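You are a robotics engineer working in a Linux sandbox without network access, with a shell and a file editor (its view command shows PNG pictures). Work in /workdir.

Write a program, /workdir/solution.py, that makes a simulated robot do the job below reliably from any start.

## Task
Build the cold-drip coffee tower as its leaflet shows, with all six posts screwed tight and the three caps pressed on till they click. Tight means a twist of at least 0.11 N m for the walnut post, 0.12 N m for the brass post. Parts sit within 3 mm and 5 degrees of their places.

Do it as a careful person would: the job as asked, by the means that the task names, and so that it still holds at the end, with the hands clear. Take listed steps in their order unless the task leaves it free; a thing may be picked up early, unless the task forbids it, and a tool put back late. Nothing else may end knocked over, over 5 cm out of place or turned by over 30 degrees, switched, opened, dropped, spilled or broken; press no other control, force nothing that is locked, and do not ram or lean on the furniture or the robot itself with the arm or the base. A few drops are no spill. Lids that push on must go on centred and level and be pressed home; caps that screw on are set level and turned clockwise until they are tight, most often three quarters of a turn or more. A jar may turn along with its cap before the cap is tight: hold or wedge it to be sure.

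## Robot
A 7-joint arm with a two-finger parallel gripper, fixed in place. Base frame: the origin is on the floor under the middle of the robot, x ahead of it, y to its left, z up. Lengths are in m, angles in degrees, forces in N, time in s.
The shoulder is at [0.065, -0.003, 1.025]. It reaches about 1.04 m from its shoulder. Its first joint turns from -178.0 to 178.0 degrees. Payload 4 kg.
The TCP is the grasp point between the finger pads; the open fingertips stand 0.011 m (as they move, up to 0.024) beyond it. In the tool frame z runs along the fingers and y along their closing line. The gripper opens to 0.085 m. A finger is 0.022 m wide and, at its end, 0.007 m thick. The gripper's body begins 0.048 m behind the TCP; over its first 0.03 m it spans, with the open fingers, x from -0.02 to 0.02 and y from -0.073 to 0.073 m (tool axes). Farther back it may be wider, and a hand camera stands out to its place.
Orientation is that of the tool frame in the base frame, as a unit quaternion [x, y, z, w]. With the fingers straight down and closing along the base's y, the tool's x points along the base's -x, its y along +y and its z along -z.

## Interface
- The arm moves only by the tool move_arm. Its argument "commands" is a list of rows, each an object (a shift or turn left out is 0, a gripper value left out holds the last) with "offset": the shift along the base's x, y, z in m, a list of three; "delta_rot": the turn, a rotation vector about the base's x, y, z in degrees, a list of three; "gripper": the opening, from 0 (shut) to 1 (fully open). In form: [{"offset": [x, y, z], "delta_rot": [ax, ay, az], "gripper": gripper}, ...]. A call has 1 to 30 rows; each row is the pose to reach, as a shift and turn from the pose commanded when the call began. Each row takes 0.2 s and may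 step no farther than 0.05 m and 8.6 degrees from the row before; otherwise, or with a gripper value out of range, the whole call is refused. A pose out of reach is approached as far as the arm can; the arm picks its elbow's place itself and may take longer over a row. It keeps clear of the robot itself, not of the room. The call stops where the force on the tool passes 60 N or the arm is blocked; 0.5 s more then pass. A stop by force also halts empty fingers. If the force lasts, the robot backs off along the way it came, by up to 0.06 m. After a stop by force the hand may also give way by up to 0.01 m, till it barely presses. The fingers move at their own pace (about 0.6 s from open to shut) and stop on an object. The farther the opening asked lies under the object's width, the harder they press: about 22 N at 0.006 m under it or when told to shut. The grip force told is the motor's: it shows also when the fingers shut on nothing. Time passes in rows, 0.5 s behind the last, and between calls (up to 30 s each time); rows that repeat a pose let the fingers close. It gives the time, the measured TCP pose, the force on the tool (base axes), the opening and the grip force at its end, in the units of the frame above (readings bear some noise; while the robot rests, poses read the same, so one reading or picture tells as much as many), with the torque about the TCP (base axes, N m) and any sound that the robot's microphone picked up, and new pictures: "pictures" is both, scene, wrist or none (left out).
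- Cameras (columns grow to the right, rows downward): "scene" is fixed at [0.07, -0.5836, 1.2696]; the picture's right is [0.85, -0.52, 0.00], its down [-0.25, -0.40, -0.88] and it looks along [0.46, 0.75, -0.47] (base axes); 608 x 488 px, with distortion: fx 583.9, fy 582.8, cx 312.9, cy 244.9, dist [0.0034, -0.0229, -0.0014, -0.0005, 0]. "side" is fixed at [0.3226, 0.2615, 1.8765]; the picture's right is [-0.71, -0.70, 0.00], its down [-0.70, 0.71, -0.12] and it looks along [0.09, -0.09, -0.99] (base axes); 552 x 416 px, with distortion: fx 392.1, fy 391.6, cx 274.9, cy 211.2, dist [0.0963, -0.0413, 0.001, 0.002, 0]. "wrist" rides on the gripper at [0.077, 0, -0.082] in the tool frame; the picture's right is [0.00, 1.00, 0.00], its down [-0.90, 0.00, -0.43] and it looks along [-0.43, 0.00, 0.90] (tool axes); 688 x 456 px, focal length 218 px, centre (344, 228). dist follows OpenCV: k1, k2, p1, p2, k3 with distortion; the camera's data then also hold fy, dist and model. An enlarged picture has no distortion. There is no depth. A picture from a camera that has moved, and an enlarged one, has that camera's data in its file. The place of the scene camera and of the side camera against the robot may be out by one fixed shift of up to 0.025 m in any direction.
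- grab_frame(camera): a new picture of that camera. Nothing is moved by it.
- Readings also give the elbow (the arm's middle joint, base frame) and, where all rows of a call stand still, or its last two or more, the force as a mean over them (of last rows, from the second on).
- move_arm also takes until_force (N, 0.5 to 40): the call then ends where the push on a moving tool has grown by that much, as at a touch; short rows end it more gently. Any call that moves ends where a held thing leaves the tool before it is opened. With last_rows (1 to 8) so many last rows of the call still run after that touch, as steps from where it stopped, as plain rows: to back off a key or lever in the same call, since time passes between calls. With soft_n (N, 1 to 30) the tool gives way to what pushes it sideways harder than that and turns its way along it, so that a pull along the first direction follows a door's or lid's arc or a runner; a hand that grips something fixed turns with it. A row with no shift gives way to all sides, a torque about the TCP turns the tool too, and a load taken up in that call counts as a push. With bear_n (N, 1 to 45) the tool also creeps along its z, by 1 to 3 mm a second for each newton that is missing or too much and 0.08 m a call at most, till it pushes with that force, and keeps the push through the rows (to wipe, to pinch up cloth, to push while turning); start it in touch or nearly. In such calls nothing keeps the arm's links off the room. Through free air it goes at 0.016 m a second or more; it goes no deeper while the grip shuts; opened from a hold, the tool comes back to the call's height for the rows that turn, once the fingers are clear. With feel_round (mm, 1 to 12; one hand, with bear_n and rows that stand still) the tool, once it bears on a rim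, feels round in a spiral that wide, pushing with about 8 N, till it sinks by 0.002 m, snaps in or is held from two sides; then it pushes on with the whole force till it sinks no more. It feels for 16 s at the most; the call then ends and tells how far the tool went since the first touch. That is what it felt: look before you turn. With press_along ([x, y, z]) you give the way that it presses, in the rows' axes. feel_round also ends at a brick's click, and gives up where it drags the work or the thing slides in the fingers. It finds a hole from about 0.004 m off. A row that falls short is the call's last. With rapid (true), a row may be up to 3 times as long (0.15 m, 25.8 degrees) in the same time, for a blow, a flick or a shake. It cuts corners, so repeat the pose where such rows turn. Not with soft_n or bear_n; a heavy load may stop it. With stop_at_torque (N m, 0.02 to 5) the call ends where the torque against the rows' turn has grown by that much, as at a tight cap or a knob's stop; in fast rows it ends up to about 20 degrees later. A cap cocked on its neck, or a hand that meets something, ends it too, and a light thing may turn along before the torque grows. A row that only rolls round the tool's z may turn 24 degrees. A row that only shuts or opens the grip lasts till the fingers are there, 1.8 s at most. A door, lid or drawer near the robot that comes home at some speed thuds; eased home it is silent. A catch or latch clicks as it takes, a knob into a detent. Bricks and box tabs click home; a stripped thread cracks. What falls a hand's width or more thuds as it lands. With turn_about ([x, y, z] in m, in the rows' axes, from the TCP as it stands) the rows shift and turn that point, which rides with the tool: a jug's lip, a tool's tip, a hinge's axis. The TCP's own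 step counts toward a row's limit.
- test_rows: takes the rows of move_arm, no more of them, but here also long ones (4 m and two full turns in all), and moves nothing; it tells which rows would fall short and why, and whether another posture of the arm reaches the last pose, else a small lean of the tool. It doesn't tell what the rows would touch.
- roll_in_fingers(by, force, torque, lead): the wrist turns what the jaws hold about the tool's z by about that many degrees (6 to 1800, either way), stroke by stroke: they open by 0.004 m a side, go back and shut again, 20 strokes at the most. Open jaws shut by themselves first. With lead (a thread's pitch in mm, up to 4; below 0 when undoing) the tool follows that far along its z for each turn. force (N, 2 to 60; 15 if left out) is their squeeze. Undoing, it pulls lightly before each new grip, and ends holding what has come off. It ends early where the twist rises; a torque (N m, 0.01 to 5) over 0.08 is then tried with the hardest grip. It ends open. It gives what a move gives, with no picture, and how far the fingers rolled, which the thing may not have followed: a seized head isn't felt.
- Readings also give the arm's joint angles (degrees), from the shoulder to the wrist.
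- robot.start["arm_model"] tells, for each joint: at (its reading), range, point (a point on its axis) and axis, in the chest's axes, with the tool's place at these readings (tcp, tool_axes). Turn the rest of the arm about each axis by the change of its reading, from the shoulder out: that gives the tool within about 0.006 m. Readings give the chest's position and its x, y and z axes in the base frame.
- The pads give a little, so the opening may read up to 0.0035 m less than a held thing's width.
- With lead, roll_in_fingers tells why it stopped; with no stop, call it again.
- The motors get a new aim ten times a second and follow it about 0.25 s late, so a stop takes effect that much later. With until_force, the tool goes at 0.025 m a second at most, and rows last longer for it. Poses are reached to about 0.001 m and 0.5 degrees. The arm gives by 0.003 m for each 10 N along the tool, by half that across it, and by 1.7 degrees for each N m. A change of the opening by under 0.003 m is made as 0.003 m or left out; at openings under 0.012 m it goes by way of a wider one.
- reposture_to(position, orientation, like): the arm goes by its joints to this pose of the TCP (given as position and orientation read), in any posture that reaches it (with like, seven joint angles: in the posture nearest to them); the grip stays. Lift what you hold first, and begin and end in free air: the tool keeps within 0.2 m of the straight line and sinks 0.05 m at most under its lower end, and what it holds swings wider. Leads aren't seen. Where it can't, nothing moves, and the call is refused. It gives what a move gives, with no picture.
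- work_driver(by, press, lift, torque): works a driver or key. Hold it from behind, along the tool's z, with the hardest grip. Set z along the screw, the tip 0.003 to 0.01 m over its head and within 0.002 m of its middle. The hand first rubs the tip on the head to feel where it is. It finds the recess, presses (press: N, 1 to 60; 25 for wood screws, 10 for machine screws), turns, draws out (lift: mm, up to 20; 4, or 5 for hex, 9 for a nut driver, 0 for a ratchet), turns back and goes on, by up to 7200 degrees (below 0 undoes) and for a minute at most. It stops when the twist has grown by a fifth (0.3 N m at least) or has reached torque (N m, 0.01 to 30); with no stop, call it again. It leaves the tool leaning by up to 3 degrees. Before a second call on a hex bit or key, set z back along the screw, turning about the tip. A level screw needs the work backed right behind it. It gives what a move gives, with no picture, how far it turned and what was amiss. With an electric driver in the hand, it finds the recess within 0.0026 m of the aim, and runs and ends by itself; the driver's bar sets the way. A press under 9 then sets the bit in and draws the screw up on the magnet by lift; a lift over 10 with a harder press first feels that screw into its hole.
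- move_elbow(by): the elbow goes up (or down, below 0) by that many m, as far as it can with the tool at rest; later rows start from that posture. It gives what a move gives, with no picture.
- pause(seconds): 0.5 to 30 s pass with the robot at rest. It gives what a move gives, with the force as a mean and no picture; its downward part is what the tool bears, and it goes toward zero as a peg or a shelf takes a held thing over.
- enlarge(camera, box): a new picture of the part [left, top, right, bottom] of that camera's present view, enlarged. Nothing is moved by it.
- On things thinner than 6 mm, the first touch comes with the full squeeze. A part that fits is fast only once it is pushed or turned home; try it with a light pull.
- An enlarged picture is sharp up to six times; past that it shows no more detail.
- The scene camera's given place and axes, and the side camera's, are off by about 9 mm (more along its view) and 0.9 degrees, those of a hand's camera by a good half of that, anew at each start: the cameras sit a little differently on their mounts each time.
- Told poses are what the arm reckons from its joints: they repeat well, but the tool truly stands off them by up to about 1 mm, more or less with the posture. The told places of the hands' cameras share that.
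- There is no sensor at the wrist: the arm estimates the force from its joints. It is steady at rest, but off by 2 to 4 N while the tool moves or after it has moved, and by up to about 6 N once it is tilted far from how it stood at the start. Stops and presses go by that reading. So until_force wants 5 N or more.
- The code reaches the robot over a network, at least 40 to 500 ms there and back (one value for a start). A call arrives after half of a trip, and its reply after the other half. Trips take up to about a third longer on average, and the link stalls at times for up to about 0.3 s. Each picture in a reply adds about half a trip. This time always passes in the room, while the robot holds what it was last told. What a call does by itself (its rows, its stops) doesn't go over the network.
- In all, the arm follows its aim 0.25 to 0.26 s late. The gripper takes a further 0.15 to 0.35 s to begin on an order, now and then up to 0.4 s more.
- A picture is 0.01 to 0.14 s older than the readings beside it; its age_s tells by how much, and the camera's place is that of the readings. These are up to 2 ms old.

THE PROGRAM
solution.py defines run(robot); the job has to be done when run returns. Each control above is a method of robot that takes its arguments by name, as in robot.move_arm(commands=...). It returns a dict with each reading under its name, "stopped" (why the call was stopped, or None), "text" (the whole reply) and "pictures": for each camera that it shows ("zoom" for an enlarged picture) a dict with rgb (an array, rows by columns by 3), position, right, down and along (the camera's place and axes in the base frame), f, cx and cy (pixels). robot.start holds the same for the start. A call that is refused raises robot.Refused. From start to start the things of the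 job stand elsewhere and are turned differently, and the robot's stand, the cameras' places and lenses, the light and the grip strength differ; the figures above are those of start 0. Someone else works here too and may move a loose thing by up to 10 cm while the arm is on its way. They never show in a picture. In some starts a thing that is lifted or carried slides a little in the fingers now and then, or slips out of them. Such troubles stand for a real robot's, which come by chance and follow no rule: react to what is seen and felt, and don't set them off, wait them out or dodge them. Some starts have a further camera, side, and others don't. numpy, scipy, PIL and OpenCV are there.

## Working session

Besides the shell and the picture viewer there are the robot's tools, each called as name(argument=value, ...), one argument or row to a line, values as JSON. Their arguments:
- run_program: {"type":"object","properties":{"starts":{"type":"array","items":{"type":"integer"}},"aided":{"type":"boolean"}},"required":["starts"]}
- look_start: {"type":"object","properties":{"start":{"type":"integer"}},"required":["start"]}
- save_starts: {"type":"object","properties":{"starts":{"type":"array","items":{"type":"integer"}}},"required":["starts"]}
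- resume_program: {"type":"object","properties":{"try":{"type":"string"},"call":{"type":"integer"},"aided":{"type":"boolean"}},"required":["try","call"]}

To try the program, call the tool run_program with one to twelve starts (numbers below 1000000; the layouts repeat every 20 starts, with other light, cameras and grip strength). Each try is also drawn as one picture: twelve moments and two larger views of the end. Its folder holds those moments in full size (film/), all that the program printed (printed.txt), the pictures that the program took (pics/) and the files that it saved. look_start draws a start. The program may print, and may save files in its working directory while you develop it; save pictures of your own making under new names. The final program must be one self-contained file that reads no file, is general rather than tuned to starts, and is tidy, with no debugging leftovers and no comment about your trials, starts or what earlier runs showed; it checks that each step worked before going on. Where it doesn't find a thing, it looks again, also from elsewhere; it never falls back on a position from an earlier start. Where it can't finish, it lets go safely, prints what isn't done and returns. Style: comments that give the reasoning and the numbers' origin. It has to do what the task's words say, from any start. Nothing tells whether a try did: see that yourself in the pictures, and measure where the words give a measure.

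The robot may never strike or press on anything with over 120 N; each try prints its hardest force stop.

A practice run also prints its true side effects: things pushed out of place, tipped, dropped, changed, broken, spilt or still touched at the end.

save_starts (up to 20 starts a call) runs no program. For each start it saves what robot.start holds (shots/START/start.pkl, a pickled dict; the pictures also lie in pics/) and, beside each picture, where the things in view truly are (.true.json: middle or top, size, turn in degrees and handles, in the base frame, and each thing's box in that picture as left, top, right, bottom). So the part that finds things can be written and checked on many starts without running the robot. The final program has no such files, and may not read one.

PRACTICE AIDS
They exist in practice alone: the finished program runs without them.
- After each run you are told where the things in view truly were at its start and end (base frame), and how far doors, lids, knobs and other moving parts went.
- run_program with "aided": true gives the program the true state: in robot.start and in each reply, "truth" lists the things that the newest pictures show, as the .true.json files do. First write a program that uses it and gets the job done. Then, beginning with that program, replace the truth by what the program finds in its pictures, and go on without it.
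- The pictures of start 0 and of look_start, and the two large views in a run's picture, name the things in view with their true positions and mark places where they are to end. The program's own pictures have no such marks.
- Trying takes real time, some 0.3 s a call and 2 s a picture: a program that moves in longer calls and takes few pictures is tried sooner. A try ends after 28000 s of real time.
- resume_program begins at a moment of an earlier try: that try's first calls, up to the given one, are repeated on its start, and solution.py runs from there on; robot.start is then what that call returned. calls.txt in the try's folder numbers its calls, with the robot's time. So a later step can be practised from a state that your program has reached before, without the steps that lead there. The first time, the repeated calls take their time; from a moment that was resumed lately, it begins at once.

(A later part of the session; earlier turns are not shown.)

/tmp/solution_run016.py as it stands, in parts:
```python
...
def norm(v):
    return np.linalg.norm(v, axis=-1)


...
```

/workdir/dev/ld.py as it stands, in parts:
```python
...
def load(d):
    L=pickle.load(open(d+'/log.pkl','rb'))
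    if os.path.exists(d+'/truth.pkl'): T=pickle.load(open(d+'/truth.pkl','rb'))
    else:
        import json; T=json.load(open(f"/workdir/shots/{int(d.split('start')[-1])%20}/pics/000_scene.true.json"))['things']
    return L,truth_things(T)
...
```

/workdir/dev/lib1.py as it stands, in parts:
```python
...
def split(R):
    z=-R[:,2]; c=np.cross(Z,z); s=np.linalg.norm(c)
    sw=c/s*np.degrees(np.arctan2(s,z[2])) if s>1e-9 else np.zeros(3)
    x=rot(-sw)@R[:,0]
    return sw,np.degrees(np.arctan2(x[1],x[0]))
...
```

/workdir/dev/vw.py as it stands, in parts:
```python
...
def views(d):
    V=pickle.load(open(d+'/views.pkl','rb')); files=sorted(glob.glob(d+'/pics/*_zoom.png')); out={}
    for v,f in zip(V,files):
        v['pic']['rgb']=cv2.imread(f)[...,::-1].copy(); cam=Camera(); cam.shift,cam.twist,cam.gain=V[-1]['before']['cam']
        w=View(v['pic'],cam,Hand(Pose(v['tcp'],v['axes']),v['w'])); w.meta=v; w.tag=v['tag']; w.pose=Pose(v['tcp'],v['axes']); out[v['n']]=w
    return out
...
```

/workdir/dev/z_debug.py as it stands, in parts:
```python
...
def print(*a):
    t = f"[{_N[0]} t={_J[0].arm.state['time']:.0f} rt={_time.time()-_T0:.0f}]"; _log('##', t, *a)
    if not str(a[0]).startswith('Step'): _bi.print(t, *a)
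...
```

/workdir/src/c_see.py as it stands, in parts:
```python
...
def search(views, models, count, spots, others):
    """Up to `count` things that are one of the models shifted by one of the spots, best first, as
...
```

run_program(
  starts=[100,117,118,103],
  aided=true,
)

```text
start 100: the program ran to its end; ended at 1568 s after 371 calls; force stops 0; side effects: none; picture: runs/018_start100/film.png
truly, at the start (base frame, m): tower base middle [0.52, 0.2, 0.767], turned -90.0 degrees; ring shelf middle [0.468, 0.01, 0.771], turned -90.0 degrees; ring shelf middle [0.64, 0.01, 0.771], turned -90.0 degrees; blue-banded beaker middle [0.521, 0.634, 0.785], turned 168.0 degrees; beaker lid middle [0.44, -0.113, 0.766], turned -90.0 degrees; steel filter cup middle [0.585, 0.345, 0.793], turned -90.0 degrees; drip screen middle [0.53, -0.113, 0.799], turned -90.0 degrees; amber water jar middle [0.585, 0.42, 0.805], turned -90.0 degrees; jar lid middle [0.397, -0.201, 0.766], turned -18.0 degrees; walnut post middle [0.415, 0.515, 0.823], turned -90.0 degrees; brass post middle [0.48, 0.515, 0.819], turned -90.0 degrees; post cap middle [0.672, 0.278, 0.76], turned -72.0 degrees; walnut post middle [0.415, 0.455, 0.823], turned -90.0 degrees; brass post middle [0.48, 0.455, 0.819], turned -90.0 degrees; post cap middle [0.505, 0.356, 0.768], turned -28.0 degrees; walnut post middle [0.415, 0.395, 0.823], turned -90.0 degrees
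truly, at the end (base frame, m): tower base middle [0.52, 0.2, 0.767], turned -91.0 degrees; ring shelf middle [0.521, 0.2, 0.885], turned -91.0 degrees; ring shelf middle [0.521, 0.2, 1.0], turned -91.0 degrees; blue-banded beaker middle [0.521, 0.199, 0.807], turned 150.0 degrees; beaker lid middle [0.521, 0.2, 0.843], turned -16.0 degrees; steel filter cup middle [0.521, 0.198, 0.899], turned -121.0 degrees; drip screen middle [0.52, 0.198, 0.91], turned -46.0 degrees; amber water jar middle [0.521, 0.199, 1.012], turned -106.0 degrees; jar lid middle [0.521, 0.198, 1.069], turned 42.0 degrees; walnut post middle [0.489, 0.147, 0.837], turned -116.0 degrees; brass post middle [0.489, 0.147, 0.951], turned -141.0 degrees; post cap middle [0.489, 0.147, 1.016], turned -89.0 degrees; walnut post middle [0.491, 0.253, 0.837], turned -53.0 degrees; brass post middle [0.491, 0.253, 0.951], turned -114.0 degrees; post cap middle [0.491, 0.253, 1.016], turned -90.0 degrees; walnut post middle [0.581, 0.199, 0.837], turned -116.0 degrees
[369 t=1563 rt=1776] The tower is built.

start 117: the program ran to its end; ended at 1826 s after 465 calls; force stops 0; side effects: none; picture: runs/018_start117/film.png
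truly, at the start (base frame, m): tower base middle [0.62, 0.15, 0.767], turned -90.0 degrees; ring shelf middle [0.568, -0.04, 0.771], turned -90.0 degrees; ring shelf middle [0.74, -0.04, 0.771], turned -90.0 degrees; blue-banded beaker middle [0.619, 0.554, 0.785], turned -3.0 degrees; beaker lid middle [0.54, -0.163, 0.766], turned -90.0 degrees; steel filter cup middle [0.685, 0.295, 0.793], turned -90.0 degrees; drip screen middle [0.63, -0.163, 0.799], turned -90.0 degrees; amber water jar middle [0.685, 0.37, 0.805], turned -90.0 degrees; jar lid middle [0.509, -0.253, 0.766], turned 75.0 degrees; walnut post middle [0.515, 0.465, 0.823], turned -90.0 degrees; brass post middle [0.58, 0.465, 0.819], turned -90.0 degrees; post cap middle [0.504, 0.085, 0.76], turned 10.0 degrees; walnut post middle [0.515, 0.405, 0.823], turned -90.0 degrees; brass post middle [0.58, 0.405, 0.819], turned -90.0 degrees; post cap middle [0.565, 0.29, 0.768], turned 0.0 degrees; walnut post middle [0.515, 0.345, 0.823], turned -90.0 degrees
truly, at the end (base frame, m): tower base middle [0.621, 0.15, 0.767], turned -91.0 degrees; ring shelf middle [0.622, 0.15, 0.885], turned -91.0 degrees; ring shelf middle [0.622, 0.151, 1.0], turned -91.0 degrees; blue-banded beaker middle [0.621, 0.15, 0.807], turned -20.0 degrees; beaker lid middle [0.62, 0.149, 0.843], turned -32.0 degrees; steel filter cup middle [0.623, 0.151, 0.899], turned -136.0 degrees; drip screen middle [0.623, 0.151, 0.91], turned -61.0 degrees; amber water jar middle [0.623, 0.15, 1.012], turned -106.0 degrees; jar lid middle [0.624, 0.151, 1.069], turned 119.0 degrees; walnut post middle [0.589, 0.098, 0.837], turned -115.0 degrees; brass post middle [0.589, 0.098, 0.951], turned -145.0 degrees; post cap middle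 [0.682, 0.149, 1.016], turned 40.0 degrees; walnut post middle [0.591, 0.204, 0.837], turned -115.0 degrees; brass post middle [0.591, 0.204, 0.951], turned -135.0 degrees; post cap middle [0.591, 0.204, 1.016], turned -61.0 degrees; walnut post middle [0.682, 0.149, 0.837], turned -112.0 degrees
[289 t=1297 rt=1446]   the shelf does not go into its place
[463 t=1818 rt=2032] The tower is built.

start 118: the program ran to its end; ended at 1676 s after 439 calls; force stops 0; side effects: none; picture: runs/018_start118/film.png
truly, at the start (base frame, m): tower base middle [0.52, 0.15, 0.767], turned -90.0 degrees; ring shelf middle [0.468, -0.04, 0.771], turned -90.0 degrees; ring shelf middle [0.64, -0.04, 0.771], turned -90.0 degrees; blue-banded beaker middle [0.634, 0.576, 0.785], turned -140.0 degrees; beaker lid middle [0.44, -0.163, 0.766], turned -90.0 degrees; steel filter cup middle [0.585, 0.295, 0.793], turned -90.0 degrees; drip screen middle [0.53, -0.163, 0.799], turned -90.0 degrees; amber water jar middle [0.585, 0.37, 0.805], turned -90.0 degrees; jar lid middle [0.625, -0.163, 0.774], turned -90.0 degrees; walnut post middle [0.415, 0.465, 0.823], turned -90.0 degrees; brass post middle [0.48, 0.465, 0.819], turned -90.0 degrees; post cap middle [0.7, 0.327, 0.76], turned 90.0 degrees; walnut post middle [0.415, 0.405, 0.823], turned -90.0 degrees; brass post middle [0.48, 0.405, 0.819], turned -90.0 degrees; post cap middle [0.465, 0.29, 0.768], turned 0.0 degrees; walnut post middle [0.415, 0.345, 0.823], turned -90.0 degrees
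truly, at the end (base frame, m): tower base middle [0.519, 0.15, 0.767], turned -88.0 degrees; ring shelf middle [0.52, 0.151, 0.885], turned -88.0 degrees; ring shelf middle [0.519, 0.15, 1.0], turned -89.0 degrees; blue-banded beaker middle [0.52, 0.15, 0.807], turned -138.0 degrees; beaker lid middle [0.52, 0.149, 0.843], turned -14.0 degrees; steel filter cup middle [0.518, 0.15, 0.899], turned -133.0 degrees; drip screen middle [0.517, 0.15, 0.91], turned -58.0 degrees; amber water jar middle [0.519, 0.152, 1.012], turned -103.0 degrees; jar lid middle [0.52, 0.152, 1.069], turned -59.0 degrees; walnut post middle [0.49, 0.097, 0.837], turned -111.0 degrees; brass post middle [0.49, 0.097, 0.951], turned -137.0 degrees; post cap middle [0.49, 0.097, 1.016], turned 77.0 degrees; walnut post middle [0.487, 0.202, 0.837], turned -111.0 degrees; brass post middle [0.487, 0.202, 0.951], turned -114.0 degrees; post cap middle [0.58, 0.152, 1.016], turned -43.0 degrees; walnut post middle [0.58, 0.152, 0.837], turned -111.0 degrees
[57 t=184 rt=394]   the beaker lid is not where it was seen
[437 t=1671 rt=1892] The tower is built.

start 103: the program ran to its end; ended at 1576 s after 397 calls; force stops 0; side effects: none; picture: runs/018_start103/film.png
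truly, at the start (base frame, m): tower base middle [0.62, 0.2, 0.767], turned -90.0 degrees; ring shelf middle [0.568, 0.01, 0.771], turned -90.0 degrees; ring shelf middle [0.74, 0.01, 0.771], turned -90.0 degrees; blue-banded beaker middle [0.685, 0.505, 0.793], turned -90.0 degrees; beaker lid middle [0.54, -0.113, 0.766], turned -90.0 degrees; steel filter cup middle [0.685, 0.345, 0.793], turned -90.0 degrees; drip screen middle [0.63, -0.113, 0.799], turned -90.0 degrees; amber water jar middle [0.685, 0.42, 0.805], turned -90.0 degrees; jar lid middle [0.725, -0.113, 0.774], turned -90.0 degrees; walnut post middle [0.515, 0.515, 0.823], turned -90.0 degrees; brass post middle [0.58, 0.515, 0.819], turned -90.0 degrees; post cap middle [0.491, 0.315, 0.768], turned 106.0 degrees; walnut post middle [0.515, 0.455, 0.823], turned -90.0 degrees; brass post middle [0.58, 0.455, 0.819], turned -90.0 degrees; post cap middle [0.569, 0.327, 0.768], turned 119.0 degrees; walnut post middle [0.515, 0.395, 0.823], turned -90.0 degrees
truly, at the end (base frame, m): tower base middle [0.619, 0.197, 0.767], turned -90.0 degrees; ring shelf middle [0.619, 0.198, 0.885], turned -90.0 degrees; ring shelf middle [0.62, 0.197, 1.0], turned -90.0 degrees; blue-banded beaker middle [0.62, 0.197, 0.807], turned -135.0 degrees; beaker lid middle [0.62, 0.199, 0.843], turned -105.0 degrees; steel filter cup middle [0.62, 0.199, 0.899], turned -135.0 degrees; drip screen middle [0.619, 0.198, 0.91], turned -60.0 degrees; amber water jar middle [0.619, 0.197, 1.012], turned -106.0 degrees; jar lid middle [0.618, 0.198, 1.069], turned -61.0 degrees; walnut post middle [0.588, 0.145, 0.837], turned -115.0 degrees; brass post middle [0.588, 0.145, 0.951], turned -136.0 degrees; post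 cap middle [0.68, 0.197, 1.016], turned 106.0 degrees; walnut post middle [0.589, 0.25, 0.837], turned -144.0 degrees; brass post middle [0.589, 0.25, 0.951], turned -120.0 degrees; post cap middle [0.589, 0.25, 1.016], turned 58.0 degrees; walnut post middle [0.68, 0.197, 0.837], turned -111.0 degrees
[395 t=1569 rt=1838] The tower is built.
```

```bash
cd /workdir; for s in 100 117 118 103; do echo == $s; python - $s <<'EOF'
import sys,re
o=''
for l in open(f'runs/018_start{sys.argv[1]}/dbg.txt'):
    if l.startswith('BIAS'): o+='\n'+l.strip()[5:]+' '
    if l.startswith('POKE'): o+='+' if 'True' in l else '.'
    if 'feel_round' in l: o+='F'
    if l.startswith('sight'): o+='s'
    if l.startswith('BASE'): o+='  '+re.sub(r"\s+"," ",l.strip()[5:])
print(o)
EOF
done
```

```text
== 100
s
beaker [-0.9  1.3  0. ] s+  0 [520. 200. 767.] {'yaw': -90.0, 'tilt': 0}s
beaker lid [ 0.2 -1.9  0. ] s+  1 [520. 200. 767.] {'yaw': -90.0, 'tilt': 0}s
walnut post [-1.   0.5  0. ] s+  2 [520. 200. 767.] {'yaw': -90.0, 'tilt': 0}s
walnut post [ 0.5 -1.9  0. ] s+  3 [520. 200. 767.] {'yaw': -90.0, 'tilt': 0}s
walnut post [-0.9 -1.3  0. ] s+  4 [520. 200. 767.] {'yaw': -90.0, 'tilt': 0}s
shelf [-1.4 -0.5  0. ] s+  5 [520. 200. 767.] {'yaw': -90.0, 'tilt': 0}s
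filter cup [-0.6  1.1  0. ] s+  6 [520. 200. 767.] {'yaw': -90.0, 'tilt': 0}s
drip screen [1.3 1.1 0. ] s+  7 [520. 200. 767.] {'yaw': -90.0, 'tilt': 0}s
brass post [0.9 0.9 0. ] s+  8 [520. 200. 767.] {'yaw': -91.0, 'tilt': 0}s
brass post [-0.5 -1.1  0. ] s+  9 [520. 200. 767.] {'yaw': -91.0, 'tilt': 0}s
brass post [-0.9  0.9  0. ] s+  10 [520. 199. 767.] {'yaw': -91.0, 'tilt': 0}s
shelf [ 0.3 -1.2  0. ] s+  11 [520. 200. 767.] {'yaw': -91.0, 'tilt': 0}s
cap [ 1.4 -0.1  0. ] s+  12 [520. 200. 767.] {'yaw': -91.0, 'tilt': 0}s
cap [-1.2  1.2  0. ] s.ss.+  13 [521. 200. 767.] {'yaw': -91.0, 'tilt': 0}s
cap [1.6 0.7 0. ] s+  14 [520. 200. 767.] {'yaw': -91.0, 'tilt': 0}s
jar [0.8 1.1 0. ] s+  15 [520. 200. 767.] {'yaw': -91.0, 'tilt': 0}s
jar lid [0.3 1.  0. ] s+  16 [520. 200. 767.] {'yaw': -91.0, 'tilt': 0}
== 117
s
beaker [0.6 1.9 0. ] s+  0 [620. 150. 767.] {'yaw': -90.0, 'tilt': 0}s
beaker lid [0.4 1.1 0. ] s+  1 [620. 150. 767.] {'yaw': -90.0, 'tilt': 0}s
walnut post [ 0.1 -1.5  0. ] s+  2 [621. 150. 767.] {'yaw': -90.0, 'tilt': 0}s
walnut post [ 0.9 -1.6  0. ] s+  3 [620. 150. 767.] {'yaw': -90.0, 'tilt': 0}s
walnut post [-0.8 -0.7  0. ] s+  4 [620. 150. 767.] {'yaw': -90.0, 'tilt': 0}s
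shelf [0.1 1.1 0. ] s+  5 [620. 150. 767.] {'yaw': -90.0, 'tilt': 0}s
filter cup [-0.9 -0.5  0. ] s+  6 [620. 150. 767.] {'yaw': -90.0, 'tilt': 0}s
drip screen [-1.2 -1.2  0. ] s+  7 [620. 150. 767.] {'yaw': -90.0, 'tilt': 0}s
brass post [0.8 1.5 0. ] s+  8 [621. 150. 767.] {'yaw': -91.0, 'tilt': 0}s
brass post [-0.3 -1.5  0. ] s+  9 [621. 151. 767.] {'yaw': -91.0, 'tilt': 0}s
brass post [ 1.3 -1.3  0. ] s+  10 [621. 151. 767.] {'yaw': -91.0, 'tilt': 0}s
shelf [-1.3  0.9  0. ] s.ss.......ss.......  11 [621. 151. 767.] {'yaw': -91.0, 'tilt': 0}ss+ss+  11 [621. 151. 767.] {'yaw': -91.0, 'tilt': 0}s
cap [ 1.7 -0.6  0. ] s+  12 [621. 151. 767.] {'yaw': -91.0, 'tilt': 0}s
cap [-1.4  0.5  0. ] s.ss.......ss.+  13 [621. 151. 767.] {'yaw': -91.0, 'tilt': 0}s
cap [1.4 0.4 0. ] s+  14 [621. 150. 767.] {'yaw': -91.0, 'tilt': 0}s
jar [-0.5  1.6  0. ] s+  15 [621. 150. 767.] {'yaw': -91.0, 'tilt': 0}s
jar lid [-1.  -0.6  0. ] s+  16 [621. 150. 767.] {'yaw': -91.0, 'tilt': 0}
== 118
s
beaker [0.3 1.  0. ] s+  0 [520. 150. 767.] {'yaw': -90.0, 'tilt': 0}  1 [520. 150. 767.] {'yaw': -90.0, 'tilt': 0}s
beaker lid [0.5 0.9 0. ] s+  1 [520. 150. 767.] {'yaw': -90.0, 'tilt': 0}s
walnut post [-0.8 -1.1  0. ] s.ss+  2 [521. 150. 767.] {'yaw': -90.0, 'tilt': 0}s
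walnut post [-0.3  1.   0. ] s+  3 [520. 150. 767.] {'yaw': -90.0, 'tilt': 0}s
walnut post [1.2 0.5 0. ] s+  4 [520. 150. 767.] {'yaw': -90.0, 'tilt': 0}s
shelf [-0.9  1.1  0. ] s.ss.+  5 [520. 150. 767.] {'yaw': -90.0, 'tilt': 0}s
filter cup [ 1.3 -1.3  0. ] s+  6 [520. 150. 767.] {'yaw': -90.0, 'tilt': 0}s
drip screen [0.9 0.9 0. ] s+  7 [520. 150. 767.] {'yaw': -90.0, 'tilt': 0}s
brass post [-0.4  1.1  0. ] s+  8 [520. 150. 767.] {'yaw': -90.0, 'tilt': 0}s
brass post [0.8 1.1 0. ] s.ss+  9 [519. 150. 767.] {'yaw': -88.0, 'tilt': 0}s
brass post [-0.  -1.1  0. ] s+  10 [519. 150. 767.] {'yaw': -88.0, 'tilt': 0}s
shelf [1.  1.2 0. ] s+  11 [519. 150. 767.] {'yaw': -88.0, 'tilt': 0}s
cap [0.5 1.6 0. ] s+  12 [519. 150. 767.] {'yaw': -88.0, 'tilt': 0}s
cap [-1.6  0.6  0. ] s.ss.......ss.+  13 [519. 150. 767.] {'yaw': -88.0, 'tilt': 0}s
cap [1.1 0.1 0. ] s+  14 [519. 150. 767.] {'yaw': -88.0, 'tilt': 0}s
jar [ 0.6 -1.3  0. ] s+  15 [519. 150. 767.] {'yaw': -88.0, 'tilt': 0}s
jar lid [-0.8 -0.6  0. ] s+  16 [519. 150. 767.] {'yaw': -88.0, 'tilt': 0}
== 103
s
beaker [-0.8 -1.4  0. ] s+  0 [620. 200. 767.] {'yaw': -90.0, 'tilt': 0}s
beaker lid [ 0. -2.  0.] s+  1 [620. 200. 767.] {'yaw': -90.0, 'tilt': 0}s
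walnut post [0.6 1.3 0. ] s+  2 [620. 200. 767.] {'yaw': -90.0, 'tilt': 0}s
walnut post [1.6 0.1 0. ] s+  3 [619. 200. 767.] {'yaw': -90.0, 'tilt': 0}s
walnut post [-0.8  0.8  0. ] s+  4 [619. 199. 767.] {'yaw': -89.0, 'tilt': 0}s
shelf [-1.5 -0.3  0. ] s.ss.+  5 [619. 199. 767.] {'yaw': -89.0, 'tilt': 0}s
filter cup [-0.3 -1.5  0. ] s+  6 [619. 199. 767.] {'yaw': -89.0, 'tilt': 0}s
drip screen [-1.5  0.8  0. ] s+  7 [619. 199. 767.] {'yaw': -89.0, 'tilt': 0}s
brass post [1.3 0.4 0. ] s+  8 [619. 199. 767.] {'yaw': -89.0, 'tilt': 0}s
brass post [-1.3 -1.5  0. ] s+  9 [619. 199. 767.] {'yaw': -89.0, 'tilt': 0}s
brass post [1.1 0.2 0. ] s+  10 [619. 197. 767.] {'yaw': -90.0, 'tilt': 0}s
shelf [-0.8  0.6  0. ] s.ss.+  11 [619. 197. 767.] {'yaw': -90.0, 'tilt': 0}s
cap [-1.3 -0.9  0. ] s.ss.....+  12 [619. 197. 767.] {'yaw': -90.0, 'tilt': 0}s
cap [0.1 1.3 0. ] s+  13 [619. 197. 767.] {'yaw': -90.0, 'tilt': 0}s
cap [-0.5 -1.4  0. ] s.ss+  14 [619. 197. 767.] {'yaw': -90.0, 'tilt': 0}s
jar [ 1.8 -0.8  0. ] s+  15 [619. 197. 767.] {'yaw': -90.0, 'tilt': 0}s
jar lid [-0.  -1.1  0. ] s+  16 [619. 197. 767.] {'yaw': -90.0, 'tilt': 0}
```

```bash
cd /workdir; cat dev/ins.py; awk '/TRANSFER shelf/{n++} n==2' runs/018_start117/dbg.txt | head -70 | cut -c1-200
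```

```text
from vw import *
def mkview(e):
    cam=Camera(); cam.shift,cam.twist,cam.gain=e['cam']; v=e['meta']; w=View(e['pic'],cam,Hand(Pose(v['tcp'],v['axes']),v['w'])); w.meta=v; w.tag=v['tag']; w.pose=Pose(v['tcp'],v['axes']); return w
def cases(*names):
    for c in pickle.load(open('/tmp/ins.pkl','rb')):
        if c['name'] in names:
            c['sights']=[mkview(e) for e in c['sights']]; c['pick']=mkview(c['pick'][0]); yield c
def job_for(v):
    L,tw,h=state(v,'before'); j=Job.__new__(Job); r=j.room=Room(); r.table=v.meta['before']['table']; r.loose=L; r.tower=tw; j.held=v.pose.holding(h); j.done=v.meta['before']['done']; return j
def replay(c,prep=None):
    j=job_for(c['sights'][0]); seat=j.seat(j.done)
    if prep: prep(j,c)
    for v in c['sights']:
        j.arm=type('A',(),dict(pose=v.pose)); j.close_up=lambda *a,**k:v
        try: j.sight(seat)
        except Trouble: print('trouble',c['d'])
    return j,seat
def resid(c,held,goal):
    ax=c['sights'][-1].pose.axes; x=unit(ax[:,0]*FLAT); off=(Pose(c['end'],ax).carrying(held).foot-goal)*1e3
    return np.array([off@x,off@np.cross(UP,x),off[2]])
TRANSFER shelf@[739.5 -40.1 765.1] tilt 0.0 h83 -> shelf@[621.6 150.7 994.3] tilt 0.0 h0 lean 0/0 [ -0.   78.7 -36.7] [  0.   86.8 -19. ]
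  240 move_a 30  t=1208 p=[764.7 -84.3 826.4] e=[ 0.2 -0.7  0.6] F=[-0.5  1.7  0.1] w=67.6 j=[-7 71 -2 24  2 86 36] el=9  
confirm 241 shelf@[739.3 -40.  765.1] tilt 0.0 h-124 m=0.73 e=0.80
  242 move_a 9 {'until_force': 8} t=1211 p=[764.1 -83.3 780.3] e=[-0.3  0.2 -0.5] F=[-0.6 -1.   0.1] w=67.6 j=[-7 73 -2 28  2 79 36] el=10  
  243 move_a 1  t=1212 p=[764.  -83.2 780.7] e=[-0.4  0.3 -0.1] F=[-0.7 -1.7  0.4] w=52.4 j=[-8 72 -3 30  2 78 36] el=9  
  244 move_a 4  t=1214 p=[764.4 -82.5 795.7] e=[-0.   1.  -0.1] F=[-0.3 -1.3 -1.6] w=52.4 j=[-7 72 -2 28  2 80 36] el=10  
  245 move_a 30  t=1225 p=[ 652.5   95.8 1071.4] e=[-0.6 -0.1  0.6] F=[ 0.5 -1.3 -2.4] w=52.4 j=[  8  45  -3  34   2 102  19] el=10  
  246 move_a 3  t=1226 p=[ 645.9  106.9 1053.1] e=[-0.1  0.1  0.2] F=[-0.2 -0.7 -1.5] w=52.4 j=[ 9 42 -3 44  2 94 18] el=12  
sight 247 held moved [-0.9 -0.7 -0.2] [ 0.2 -0.2 -0.7] goal [621.6 150.6 994.2] moved [-0.  -0.1 -0. ] yaw -0.5 e=0.68 p=0.92 tower=0.67
BIAS shelf [-1.3  0.9  0. ]
  248 move_a 2  t=1229 p=[ 647.6  105.5 1032.1] e=[-0.2  0.2 -0.8] F=[ 0.1 -0.7 -2. ] w=52.4 j=[ 9 42 -3 48  2 90 18] el=12  
sight 249 held moved [-0.2 -0.2 -0.3] [-0.1  0.1 -0.2] goal [621.4 150.3 994.2] moved [-0.2 -0.3 -0. ] yaw -0.5 e=0.75 p=0.92 tower=0.67
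  250 move_a 24 {'until_force': 10} t=1234 p=[ 648.   104.5 1027.5] e=[0. 0. 0.] F=[-0.2 -0.2 -0.8] w=52.4 j=[ 9 42 -3 48  2 89 17] el=12  stopped in row 7: the force on the tool changed by as much as
  251 move_a 2  t=1235 p=[ 647.9  104.9 1031.9] e=[-0.1  0.4 -0.5] F=[ 0.4  0.  -2.5] w=52.4 j=[ 9 42 -3 47  2 90 17] el=12  
POKE shelf False
  252 move_a 2  t=1236 p=[ 647.2  104.7 1052.8] e=[-0.7 -0.2  0.4] F=[ 0.4 -0.5 -1.6] w=52.4 j=[ 9 42 -3 43  2 94 17] el=12  
sight 253 held moved [0.1 0.  0.1] [-0.1  0.   0.2] goal [621.6 150.4 994.2] moved [ 0.2  0.1 -0. ] yaw -0.5 e=0.75 p=0.92 tower=0.72
  254 move_a 2  t=1239 p=[ 648.2  105.  1032.3] e=[ 0.1 -0.  -0.1] F=[-0.3 -0.4 -1.7] w=52.4 j=[ 8 42 -3 47  2 90 18] el=13  
sight 255 held moved [-0.1 -0.1 -0.1] [ 0.1 -0.1 -0.1] goal [621.5 150.3 994.2] moved [-0.1 -0.1 -0. ] yaw -0.5 e=0.75 p=0.90 tower=0.68
  256 move_a 24 {'until_force': 10} t=1243 p=[ 648.6  105.  1027.3] e=[0. 0. 0.] F=[-0.5  0.1 -1. ] w=52.4 j=[ 8 42 -3 49  2 88 18] el=12  stopped in row 8: the force on the tool changed by as much as
  257 move_a 2  t=1244 p=[ 648.4  105.3 1032.1] e=[-0.2  0.3 -0.3] F=[-0.1  0.  -4.7] w=52.4 j=[ 9 42 -3 48  2 89 18] el=13  
POKE shelf False
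  258 move_a 24 {'until_force': 10} t=1246 p=[ 646.7  103.7 1027.2] e=[0. 0. 0.] F=[-1.5 -0.7  0.7] w=52.4 j=[ 8 41 -3 50  2 88 18] el=13  stopped in row 6: the force on the tool changed by as much as
  259 move_a 2  t=1247 p=[ 647.   103.8 1032.1] e=[ 0.3  0.1 -0.3] F=[-1.  -0.2 -2.5] w=52.4 j=[ 9 42 -3 48  2 90 18] el=12  
POKE shelf False
  260 move_a 24 {'until_force': 10} t=1250 p=[ 649.1  105.  1027.3] e=[0. 0. 0.] F=[-1.3 -0.9 -1.1] w=52.4 j=[ 8 42 -3 49  2 89 18] el=12  stopped in row 8: the force on the tool changed by as much as
  261 move_a 2  t=1251 p=[ 649.   105.2 1031.9] e=[-0.1  0.2 -0.5] F=[-0.5 -1.2 -3.9] w=52.4 j=[ 8 42 -3 48  2 90 18] el=13  
POKE shelf False
  262 move_a 24 {'until_force': 10} t=1253 p=[ 647.1  105.7 1027.2] e=[0. 0. 0.] F=[ 0.  -1.2 -0.2] w=52.4 j=[ 9 42 -3 49  2 89 17] el=13  stopped in row 7: the force on the tool changed by as much as
  263 move_a 2  t=1254 p=[ 647.2  105.4 1032. ] e=[ 0.1 -0.3 -0.4] F=[-0.1 -1.5 -2.4] w=52.4 j=[ 9 42 -3 47  2 91 17] el=12  
POKE shelf False
  264 move_a 24 {'until_force': 10} t=1256 p=[ 649.   104.1 1027.2] e=[0. 0. 0.] F=[-1.  -2.2 -0.6] w=52.4 j=[ 8 42 -3 49  2 89 18] el=13  stopped in row 8: the force on the tool changed by as much as
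  265 move_a 2  t=1258 p=[ 648.9  104.5 1032.3] e=[-0.1  0.4 -0.1] F=[-1.1 -1.6 -2.9] w=52.4 j=[ 9 42 -3 48  2 90 18] el=12  
POKE shelf False
  266 move_a 24 {'until_force': 10} t=1260 p=[ 648.3  103.2 1027.2] e=[0. 0. 0.] F=[-0.2  0.1  0.4] w=52.4 j=[ 8 42 -3 49  2 88 18] el=13  stopped in row 7: the force on the tool changed by as much as
  267 move_a 2  t=1261 p=[ 648.2  103.2 1031.6] e=[-0.1  0.  -0.8] F=[ 0.5  0.6 -2.8] w=52.4 j=[ 8 42 -3 48  2 90 18] el=12  
POKE shelf False
  268 move_a 24 {'until_force': 10} t=1264 p=[ 648.   106.  1027.1] e=[0. 0. 0.] F=[ 1.2 -0.5  0. ] w=52.4 j=[ 8 42 -4 49  2 89 18] el=14  stopped in row 8: the force on the tool changed by as much as
  269 move_a 2  t=1265 p=[ 647.9  106.1 1032.3] e=[-0.1  0.1 -0.1] F=[ 0.6 -0.2 -3.7] w=52.4 j=[ 8 42 -4 47  2 91 18] el=13  
POKE shelf False
  270 move_a 2  t=1266 p=[ 647.2  105.8 1051.7] e=[-0.7 -0.3 -0.7] F=[ 1.2  0.1 -1.2] w=52.4 j=[ 9 42 -3 43  2 94 18] el=12  
sight 271 held moved [-0.3 -0.3 -0.4] [ 0.2 -0.2  0. ] goal [621.8 150.4 994.2] moved [ 0.4  0.2 -0. ] yaw -0.4 e=0.48 p=0.91 tower=0.69
  272 move_a 2  t=1269 p=[ 649.2  105.5 1032.2] e=[0.4 0.6 0. ] F=[ 0.6 -1.5 -1.2] w=52.4 j=[ 9 42 -3 48  2 90 18] el=11  
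sight 273 held moved [0.3 0.  0. ] [-0.1 -0.1 -0.1] goal [621.5 150.5 994.2] moved [-0.3  0.   0. ] yaw -0.3 e=0.68 p=0.90 tower=0.66
  274 move_a 24 {'until_force': 10} t=1274 p=[ 648.6  104.9 1027.2] e=[0. 0. 0.] F=[-0.1 -0.6 -0.5] w=52.4 j=[ 8 42 -3 49  2 88 18] el=13  stopped in row 8: the force on the tool changed by as much as
  275 move_a 2  t=1275 p=[ 648.5  104.9 1031.7] e=[-0.1  0.  -0.4] F=[-0.2 -0.7 -3.1] w=52.4 j=[ 9 42 -3 48  2 89 18] el=13  
POKE shelf False
  276 move_a 24 {'until_force': 10} t=1278 p=[ 646.   105.2 1024.3] e=[0. 0. 0.] F=[ 0.2 -0.9 -0.8] w=52.8 j=[ 8 42 -4 50  2 88 18] el=12  stopped in row 8: the force on the tool changed by as much as
  277 move_a 2  t=1279 p=[ 645.8  104.9 1032.8] e=[-0.2 -0.3  0.7] F=[-0.2 -0.6 -1.6] w=52.8 j=[ 9 41 -3 49  2 89 17] el=12  
POKE shelf False
  278 move_a 24 {'until_force': 10} t=1281 p=[ 650.8  104.4 1026.7] e=[0. 0. 0.] F=[-0.1 -1.6  1.5] w=52.4 j=[ 8 42 -4 49  2 88 18] el=13  stopped in row 7: the force on the tool changed by as much as
  279 move_a 2  t=1282 p=[ 650.6  104.5 1032.2] e=[-0.2  0.1  0.1] F=[ 0.5 -1.  -1.1] w=52.4 j=[ 8 42 -3 47  2 90 18] el=12  
POKE shelf False
  280 move_a 24 {'until_force': 10} t=1284 p=[ 647.   103.1 1026.7] e=[0. 0. 0.] F=[ 0.8 -0.3  2.5] w=52.4 j=[ 8 41 -4 50  2 88 18] el=13  stopped in row 7: the force on the tool changed by as much as
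  281 move_a 2  t=1285 p=[ 647.1  103.  1032. ] e=[ 0.1 -0.1 -0.1] F=[ 0.6 -0.3 -1.1] w=52.4 j=[ 8 41 -4 49  2 89 18] el=13  
POKE shelf False
  282 move_a 24 {'until_force': 10} t=1288 p=[ 649.5  107.  1027. ] e=[0. 0. 0.] F=[ 1.  -0.5  0.9] w=52.4 j=[ 9 42 -3 49  2 88 17] el=12  stopped in row 8: the force on the tool changed by as much as
  283 move_a 2  t=1289 p=[ 649.2  107.4 1032. ] e=[-0.3  0.4 -0.1] F=[ 1.1  0.2 -1.8] w=52.4 j=[ 9 42 -3 48  2 90 17] el=12  
POKE shelf False
  284 move_a 24 {'until_force': 10} t=1291 p=[ 647.1  106.1 1027. ] e=[0. 0. 0.] F=[ 0.6 -0.8  0.9] w=52.4 j=[ 9 42 -3 49  2 89 17] el=12  stopped in row 7: the force on the tool changed by as much as
  285 move_a 2  t=1292 p=[ 647.   106.8 1031. ] e=[-0.1  0.7 -1.1] F=[ 0.6 -0.2 -1.6] w=52.4 j=[ 9 42 -3 48  2 90 17] el=13  
POKE shelf False
  286 move_a 24 {'until_force': 10} t=1295 p=[ 649.3  102.4 1026.8] e=[0. 0. 0.] F=[0.2 1.  0.5] w=52.4 j=[ 8 42 -3 49  2 88 18] el=12  stopped in row 8: the force on the tool changed by as much as wa
  287 move_a 2  t=1296 p=[ 649.3  102.2 1032. ] e=[ 0.  -0.2 -0.1] F=[ 1.   0.8 -3.4] w=52.4 j=[ 8 42 -3 48  2 89 18] el=13  
POKE shelf False
  288 move_a 2  t=1297 p=[ 649.4  102.2 1052. ] e=[ 0.1  0.  -0.1] F=[ 0.  -0.5 -1.5] w=52.4 j=[ 8 42 -3 44  2 93 18] el=12  
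LOWERED shelf foot off [ 1.3 -2.5 42.8] tilt 0.1
BASE 11 [621. 151. 767.] {'yaw': -91.0, 'tilt': 0}
## [289 t=1297 rt=1446]   the shelf does not go into its place
  290 move_a 30  t=1309 p=[766.1 -85.8 816.8] e=[-0.2 -0.3 -0.2] F=[-0.7  1.  -1.4] w=52.4 j=[-8 70 -3 28  2 82 36] el=10  
```

```bash
cd /workdir/dev; export OMP_NUM_THREADS=1 OPENBLAS_NUM_THREADS=1; awk '/TRANSFER cap/{n++} n>=2' ../runs/018_start118/dbg.txt | grep -A32 "BIAS cap \[-1.6" | cut -c1-170; cat vw.py | head -40
```

```text
BIAS cap [-1.6  0.6  0. ]
  345 move_a 2  t=1427 p=[ 490.8  203.6 1048.4] e=[-0.3 -0.4  0. ] F=[-0.9  1.3 -0.3] w=18.8 j=[23 28 -6 70  5 88 18] el=18  
sight 346 held moved [ 0.1 -0.9  0.1] [ 0.2  0.2 -0. ] goal [ 487.   202.  1003.9] moved [-0.6 -0.1 -0.1] yaw 1.3 e=0.82 p=0.74 tower=0.52
  347 move_a 19 {'until_force': 10} t=1431 p=[ 490.8  203.8 1042.1] e=[0. 0. 0.] F=[-0.8  1.6  1.4] w=18.8 j=[24 28 -6 70  5 88 17] el=17  stopped in row 8: the force on 
  348 move_a 2  t=1432 p=[ 490.6  203.9 1048.7] e=[-0.2  0.1  0.3] F=[ 0.1  0.6 -1.2] w=18.8 j=[24 28 -6 70  5 89 17] el=18  
POKE cap False
  349 move_a 2  t=1433 p=[ 490.5  203.3 1068. ] e=[-0.1 -0.6 -0.4] F=[-0.5  0.9 -1.6] w=18.8 j=[24 28 -6 66  5 92 18] el=17  
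sight 350 held moved [0.  0.7 0. ] [ 0.2  0.3 -0. ] goal [ 487.8  202.3 1003.9] moved [ 0.8  0.3 -0. ] yaw 1.1 e=0.79 p=0.74 tower=0.52
  351 move_a 2  t=1436 p=[ 491.8  204.4 1047.8] e=[ 0.5  0.  -0.6] F=[-0.1  1.7 -0.2] w=18.8 j=[24 28 -6 69  5 89 17] el=17  
sight 352 held moved [-0.3 -0.5  0. ] [ 0.1  0.2 -0. ] goal [ 487.1  202.1 1003.8] moved [-0.8 -0.2 -0.1] yaw 1.3 e=0.81 p=0.75 tower=0.54
  353 move_a 19 {'until_force': 10} t=1440 p=[ 490.8  204.3 1041.8] e=[0. 0. 0.] F=[ 0.5  1.7 -0.1] w=18.8 j=[24 29 -6 70  6 88 17] el=18  stopped in row 8: the force on 
  354 move_a 2  t=1441 p=[ 490.9  204.1 1048.2] e=[ 0.1 -0.2 -0.1] F=[-0.5  0.7 -1.3] w=18.8 j=[24 28 -6 69  6 89 17] el=17  
POKE cap False
  355 move_a 19 {'until_force': 10} t=1443 p=[ 490.2  203.6 1041.3] e=[0. 0. 0.] F=[-1.   1.1  0.9] w=18.8 j=[24 29 -6 70  6 88 17] el=17  stopped in row 8: the force on 
  356 move_a 2  t=1444 p=[ 490.6  203.6 1048. ] e=[ 0.4  0.  -0.3] F=[-0.3  1.4 -1.4] w=18.8 j=[24 28 -6 69  6 89 17] el=17  
POKE cap False
  357 move_a 19 {'until_force': 10} t=1446 p=[ 491.7  205.4 1042. ] e=[0. 0. 0.] F=[ 0.2  0.6 -1.2] w=18.8 j=[24 29 -6 69  6 88 17] el=18  stopped in row 8: the force on 
  358 move_a 2  t=1447 p=[ 491.7  205.5 1048.9] e=[0.  0.1 0.6] F=[ 0.6  1.2 -2.2] w=18.8 j=[24 29 -6 68  6 90 17] el=17  
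POKE cap False
  359 move_a 19 {'until_force': 10} t=1449 p=[ 490.2  204.1 1041. ] e=[0. 0. 0.] F=[0.1 2.2 1.2] w=18.8 j=[24 29 -6 70  6 88 17] el=18  stopped in row 8: the force on the
  360 move_a 2  t=1450 p=[ 490.1  203.9 1048.7] e=[-0.1 -0.2  0.4] F=[ 0.6  2.4 -1.5] w=18.8 j=[24 28 -6 69  6 89 17] el=18  
POKE cap False
  361 move_a 19 {'until_force': 10} t=1452 p=[ 492.1  203.8 1042. ] e=[0. 0. 0.] F=[-0.2  1.7  1. ] w=18.8 j=[24 29 -6 69  6 88 17] el=18  stopped in row 7: the force on 
  362 move_a 2  t=1453 p=[ 492.1  204.2 1048.3] e=[ 0.   0.4 -0. ] F=[ 0.3  1.1 -0.9] w=18.8 j=[24 29 -6 69  6 89 17] el=18  
POKE cap False
  363 move_a 19 {'until_force': 10} t=1456 p=[ 491.5  203.2 1042. ] e=[0. 0. 0.] F=[0.  1.5 1.1] w=18.8 j=[24 29 -6 70  6 88 17] el=17  stopped in row 7: the force on the
  364 move_a 2  t=1456 p=[ 491.8  203.5 1048.6] e=[0.3 0.3 0.3] F=[-0.4  1.4 -1.1] w=18.8 j=[24 29 -6 69  6 89 17] el=18  
POKE cap False
  365 move_a 19 {'until_force': 10} t=1459 p=[ 490.7  205.  1041.4] e=[0. 0. 0.] F=[-1.   2.   0.8] w=18.8 j=[24 29 -6 70  6 88 17] el=18  stopped in row 8: the force on 
  366 move_a 2  t=1460 p=[ 491.   204.9 1048. ] e=[ 0.3 -0.1 -0.3] F=[ 0.9  1.7 -1.5] w=18.8 j=[24 29 -6 69  6 89 17] el=18  
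POKE cap False
  367 move_a 2  t=1461 p=[ 490.2  204.7 1068.7] e=[-0.8 -0.2  0.4] F=[ 0.   1.3 -0.4] w=18.8 j=[24 28 -6 66  6 93 18] el=17  
sight 368 held moved [0.1 0.2 0.1] [ 0.1  0.2 -0. ] goal [ 487.7  202.2 1003.9] moved [0.7 0.1 0. ] yaw 1.0 e=0.78 p=0.73 tower=0.52
from ld import *
def views(d):
    V=pickle.load(open(d+'/views.pkl','rb')); files=sorted(glob.glob(d+'/pics/*_zoom.png')); out={}
    for v,f in zip(V,files):
        v['pic']['rgb']=cv2.imread(f)[...,::-1].copy(); cam=Camera(); cam.shift,cam.twist,cam.gain=V[-1]['before']['cam']
        w=View(v['pic'],cam,Hand(Pose(v['tcp'],v['axes']),v['w'])); w.meta=v; w.tag=v['tag']; w.pose=Pose(v['tcp'],v['axes']); out[v['n']]=w
    return out
def state(w,k='after'):
    s=w.meta[k]; mk=lambda t:Thing(SH[t[0]],t[1],t[2]); tw=Tower(); tw.parts=[mk(t) for t in s['tower']]
    return [mk(t) for t in s['loose']],tw,(w.pose.carrying(mk(s['held'])) if s['held'] else None)
def overlay(w,k='after'):
    L,tw,h=state(w,k); return draw(w,L+tw.parts+([h] if h else []))
if __name__=='__main__':
    ims=[]; C={}
    for a in sys.argv[1:]:
        if '_' in a: d='/workdir/runs/'+a; V=views(d)
        else: ims.append(lab(overlay(V[int(a)]),f'{d[-3:]} {a} {V[int(a)].tag}'))
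    sheet(ims,cols=min(3,len(ims)) if len(ims)!=4 else 2,w=688 if len(ims)<7 else 600)
def job_at(d,n,V=None):
    """The job's state as it was before picture n, with the latest overview."""
    V=V or views(d); ks=[k for k in V if V[k].tag=='overview']; last=[k for k in ks if k<n][-9:]
    VS=[V[k] for k in last]
    if last[0]!=ks[0]:
        for v,k in zip(VS,ks[:9]): v.before=V[k]
    VS+=[V[k] for k in V if V[k].tag=='look_around' and last[-1]<k<n]
    w=V[min([k for k in V if k>=n] or [max(V)])]; L,tw,h=state(w,'before')
    job=Job.__new__(Job); job.views=VS; job.refuted=[]; room=job.room=Room(); s=w.meta['before']; room.table=s['table']; room.board=s['board']; room.loose=L; room.tower=tw
    room.find_edges([V[k] for k in ks[:9]]); job.held=h and w.pose.holding(h); job.V=V
    return job
```

```bash
cd /workdir/dev; export OMP_NUM_THREADS=1 OPENBLAS_NUM_THREADS=1; cat > t43.py <<'EOF'
# per insertion: where the part ended against the aim, in the tool's level x / y, from the debug logs
import glob,re,pickle,collections,numpy as np
np.set_printoptions(precision=2,suppress=True)
R=collections.defaultdict(list)
num=lambda s:np.array([float(x) for x in s.split()])
for d in sorted(glob.glob('/workdir/runs/01[4578]_*')):
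    try: V={v['n']:v for v in pickle.load(open(d+'/views.pkl','rb'))}
    except Exception: continue
    tries=[]; bias=np.zeros(3)
    for l in open(d+'/dbg.txt'):
        if l.startswith('TRANSFER'): tries=[]; bias=np.zeros(3); sight=None
        if l.startswith('BIAS'): bias=num(re.search(r'\[(.*)\]',l)[1])
        if l.startswith('sight'): sight=V.get(int(l.split()[1]))
        if ("{'until_force': 10}" in l or 'feel_round' in l) and sight: tries.append((num(re.search(r'p=\[(.*?)\]',l)[1]),sight,'feel_round' in l))
        if l.startswith('LOWERED') and tries:
            name=l.split(' foot off')[0][8:]; off=num(re.search(r'\[(.*?)\]',l)[1])-bias
            s=tries[-1][1]; x=s['axes'][:,0]*[1,1,0]; x/=np.linalg.norm(x); y=np.cross([0,0,1],x)
            if off[2]>8 or s['after']['done']>16: continue
            key=name+('' if name!='shelf' else str(int(tries[-1][0][2]>980)))
            if tries[-1][0][2]<800 and name!='beaker': continue
            R[key].append((d[-12:],len(tries),off@x,off@y,off[2],bias@x,bias@y))
for k,a in R.items():
    for tag,b in (('natural',[r for r in a if '018' not in r[0]]),('biased',[r for r in a if '018' in r[0]])):
        m=np.array([r[2:5] for r in b]); print(f'{k:12s}',tag,len(b),'mean',m.mean(0),'std',m.std(0),'| after a miss:',[np.round(r[2:4],1).tolist() for r in b if r[1]>1])
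EOF
python t43.py
```

```text
beaker       natural 16 mean [ 0.42  0.11 -0.06] std [0.41 0.34 0.3 ] | after a miss: []
beaker       biased 4 mean [ 0.15 -0.09  0.22] std [0.41 0.37 0.29] | after a miss: []
beaker lid   natural 16 mean [ 0.57 -0.04  0.52] std [0.25 0.32 0.89] | after a miss: []
beaker lid   biased 4 mean [0.23 0.63 0.55] std [0.89 1.31 0.42] | after a miss: []
walnut post  natural 48 mean [0.19 0.12 3.99] std [0.62 0.51 0.34] | after a miss: [[1.7, -0.7]]
walnut post  biased 12 mean [0.27 0.08 3.84] std [0.83 0.66 0.41] | after a miss: [[0.4, -0.3]]
shelf0       natural 16 mean [0.06 0.12 0.11] std [0.41 0.3  0.28] | after a miss: [[-0.8, 0.2]]
shelf0       biased 4 mean [ 0.14  0.08 -0.43] std [0.58 0.73 0.18] | after a miss: [[-0.9, 0.8], [0.4, -0.8]]
filter cup   natural 16 mean [0.43 0.18 0.22] std [0.29 0.27 0.29] | after a miss: []
filter cup   biased 4 mean [0.43 0.54 0.33] std [1.   1.1  0.37] | after a miss: []
drip screen  natural 16 mean [ 0.99 -0.01  0.14] std [0.38 0.41 0.21] | after a miss: [[1.1, 0.4], [0.8, -0.5], [0.5, 0.1], [1.0, 0.5], [0.9, 0.6], [0.7, -0.2], [1.9, -0.1], [0.8, -0.1], [0.8, -0.4], [1.4, -0.3], [1.1, 0.1], [1.4, -0.2], [0.9, 0.2], [1.3, 0.7], [1.0, 0.0], [0.3, -0.9]]
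drip screen  biased 4 mean [ 1.02 -0.53 -0.03] std [1.72 0.9  0.29] | after a miss: [[-1.1, -0.7], [3.1, -1.4], [2.2, 1.0], [-0.1, -0.9]]
brass post   natural 49 mean [-0.1   0.36  3.67] std [0.81 0.39 0.75] | after a miss: [[-1.3, 1.3], [-2.2, -0.1]]
brass post   biased 12 mean [0.16 0.36 3.85] std [0.87 0.96 0.35] | after a miss: [[-0.4, 1.3]]
shelf1       natural 15 mean [-0.1   0.24 -0.47] std [0.49 0.52 0.85] | after a miss: [[0.4, 0.3], [-1.5, 1.9], [-0.5, 0.4]]
shelf1       biased 4 mean [-0.53  0.15  0.23] std [0.57 0.51 0.27] | after a miss: [[-0.2, -0.6]]
cap          natural 45 mean [-0.25 -0.15  0.88] std [0.64 0.38 0.66] | after a miss: [[2.0, -0.3], [-0.6, -0.5], [0.5, -1.8], [-1.4, 0.2], [-0.7, -0.2]]
cap          biased 12 mean [-0.56 -0.26  0.83] std [0.58 0.53 0.78] | after a miss: [[-0.8, -0.6], [-0.5, -0.3], [-1.5, 0.3], [-1.2, 0.1], [-1.0, 0.6]]
jar          natural 17 mean [ 0.13 -0.05  0.54] std [0.32 0.29 1.12] | after a miss: [[0.8, 0.4]]
jar          biased 4 mean [ 0.02  0.11 -0.02] std [0.82 1.07 0.18] | after a miss: []
jar lid      natural 13 mean [ 0.14 -0.06  0.02] std [0.29 0.5  0.26] | after a miss: []
jar lid      biased 4 mean [0.61 0.27 0.15] std [0.55 0.55 0.17] | after a miss: []
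```

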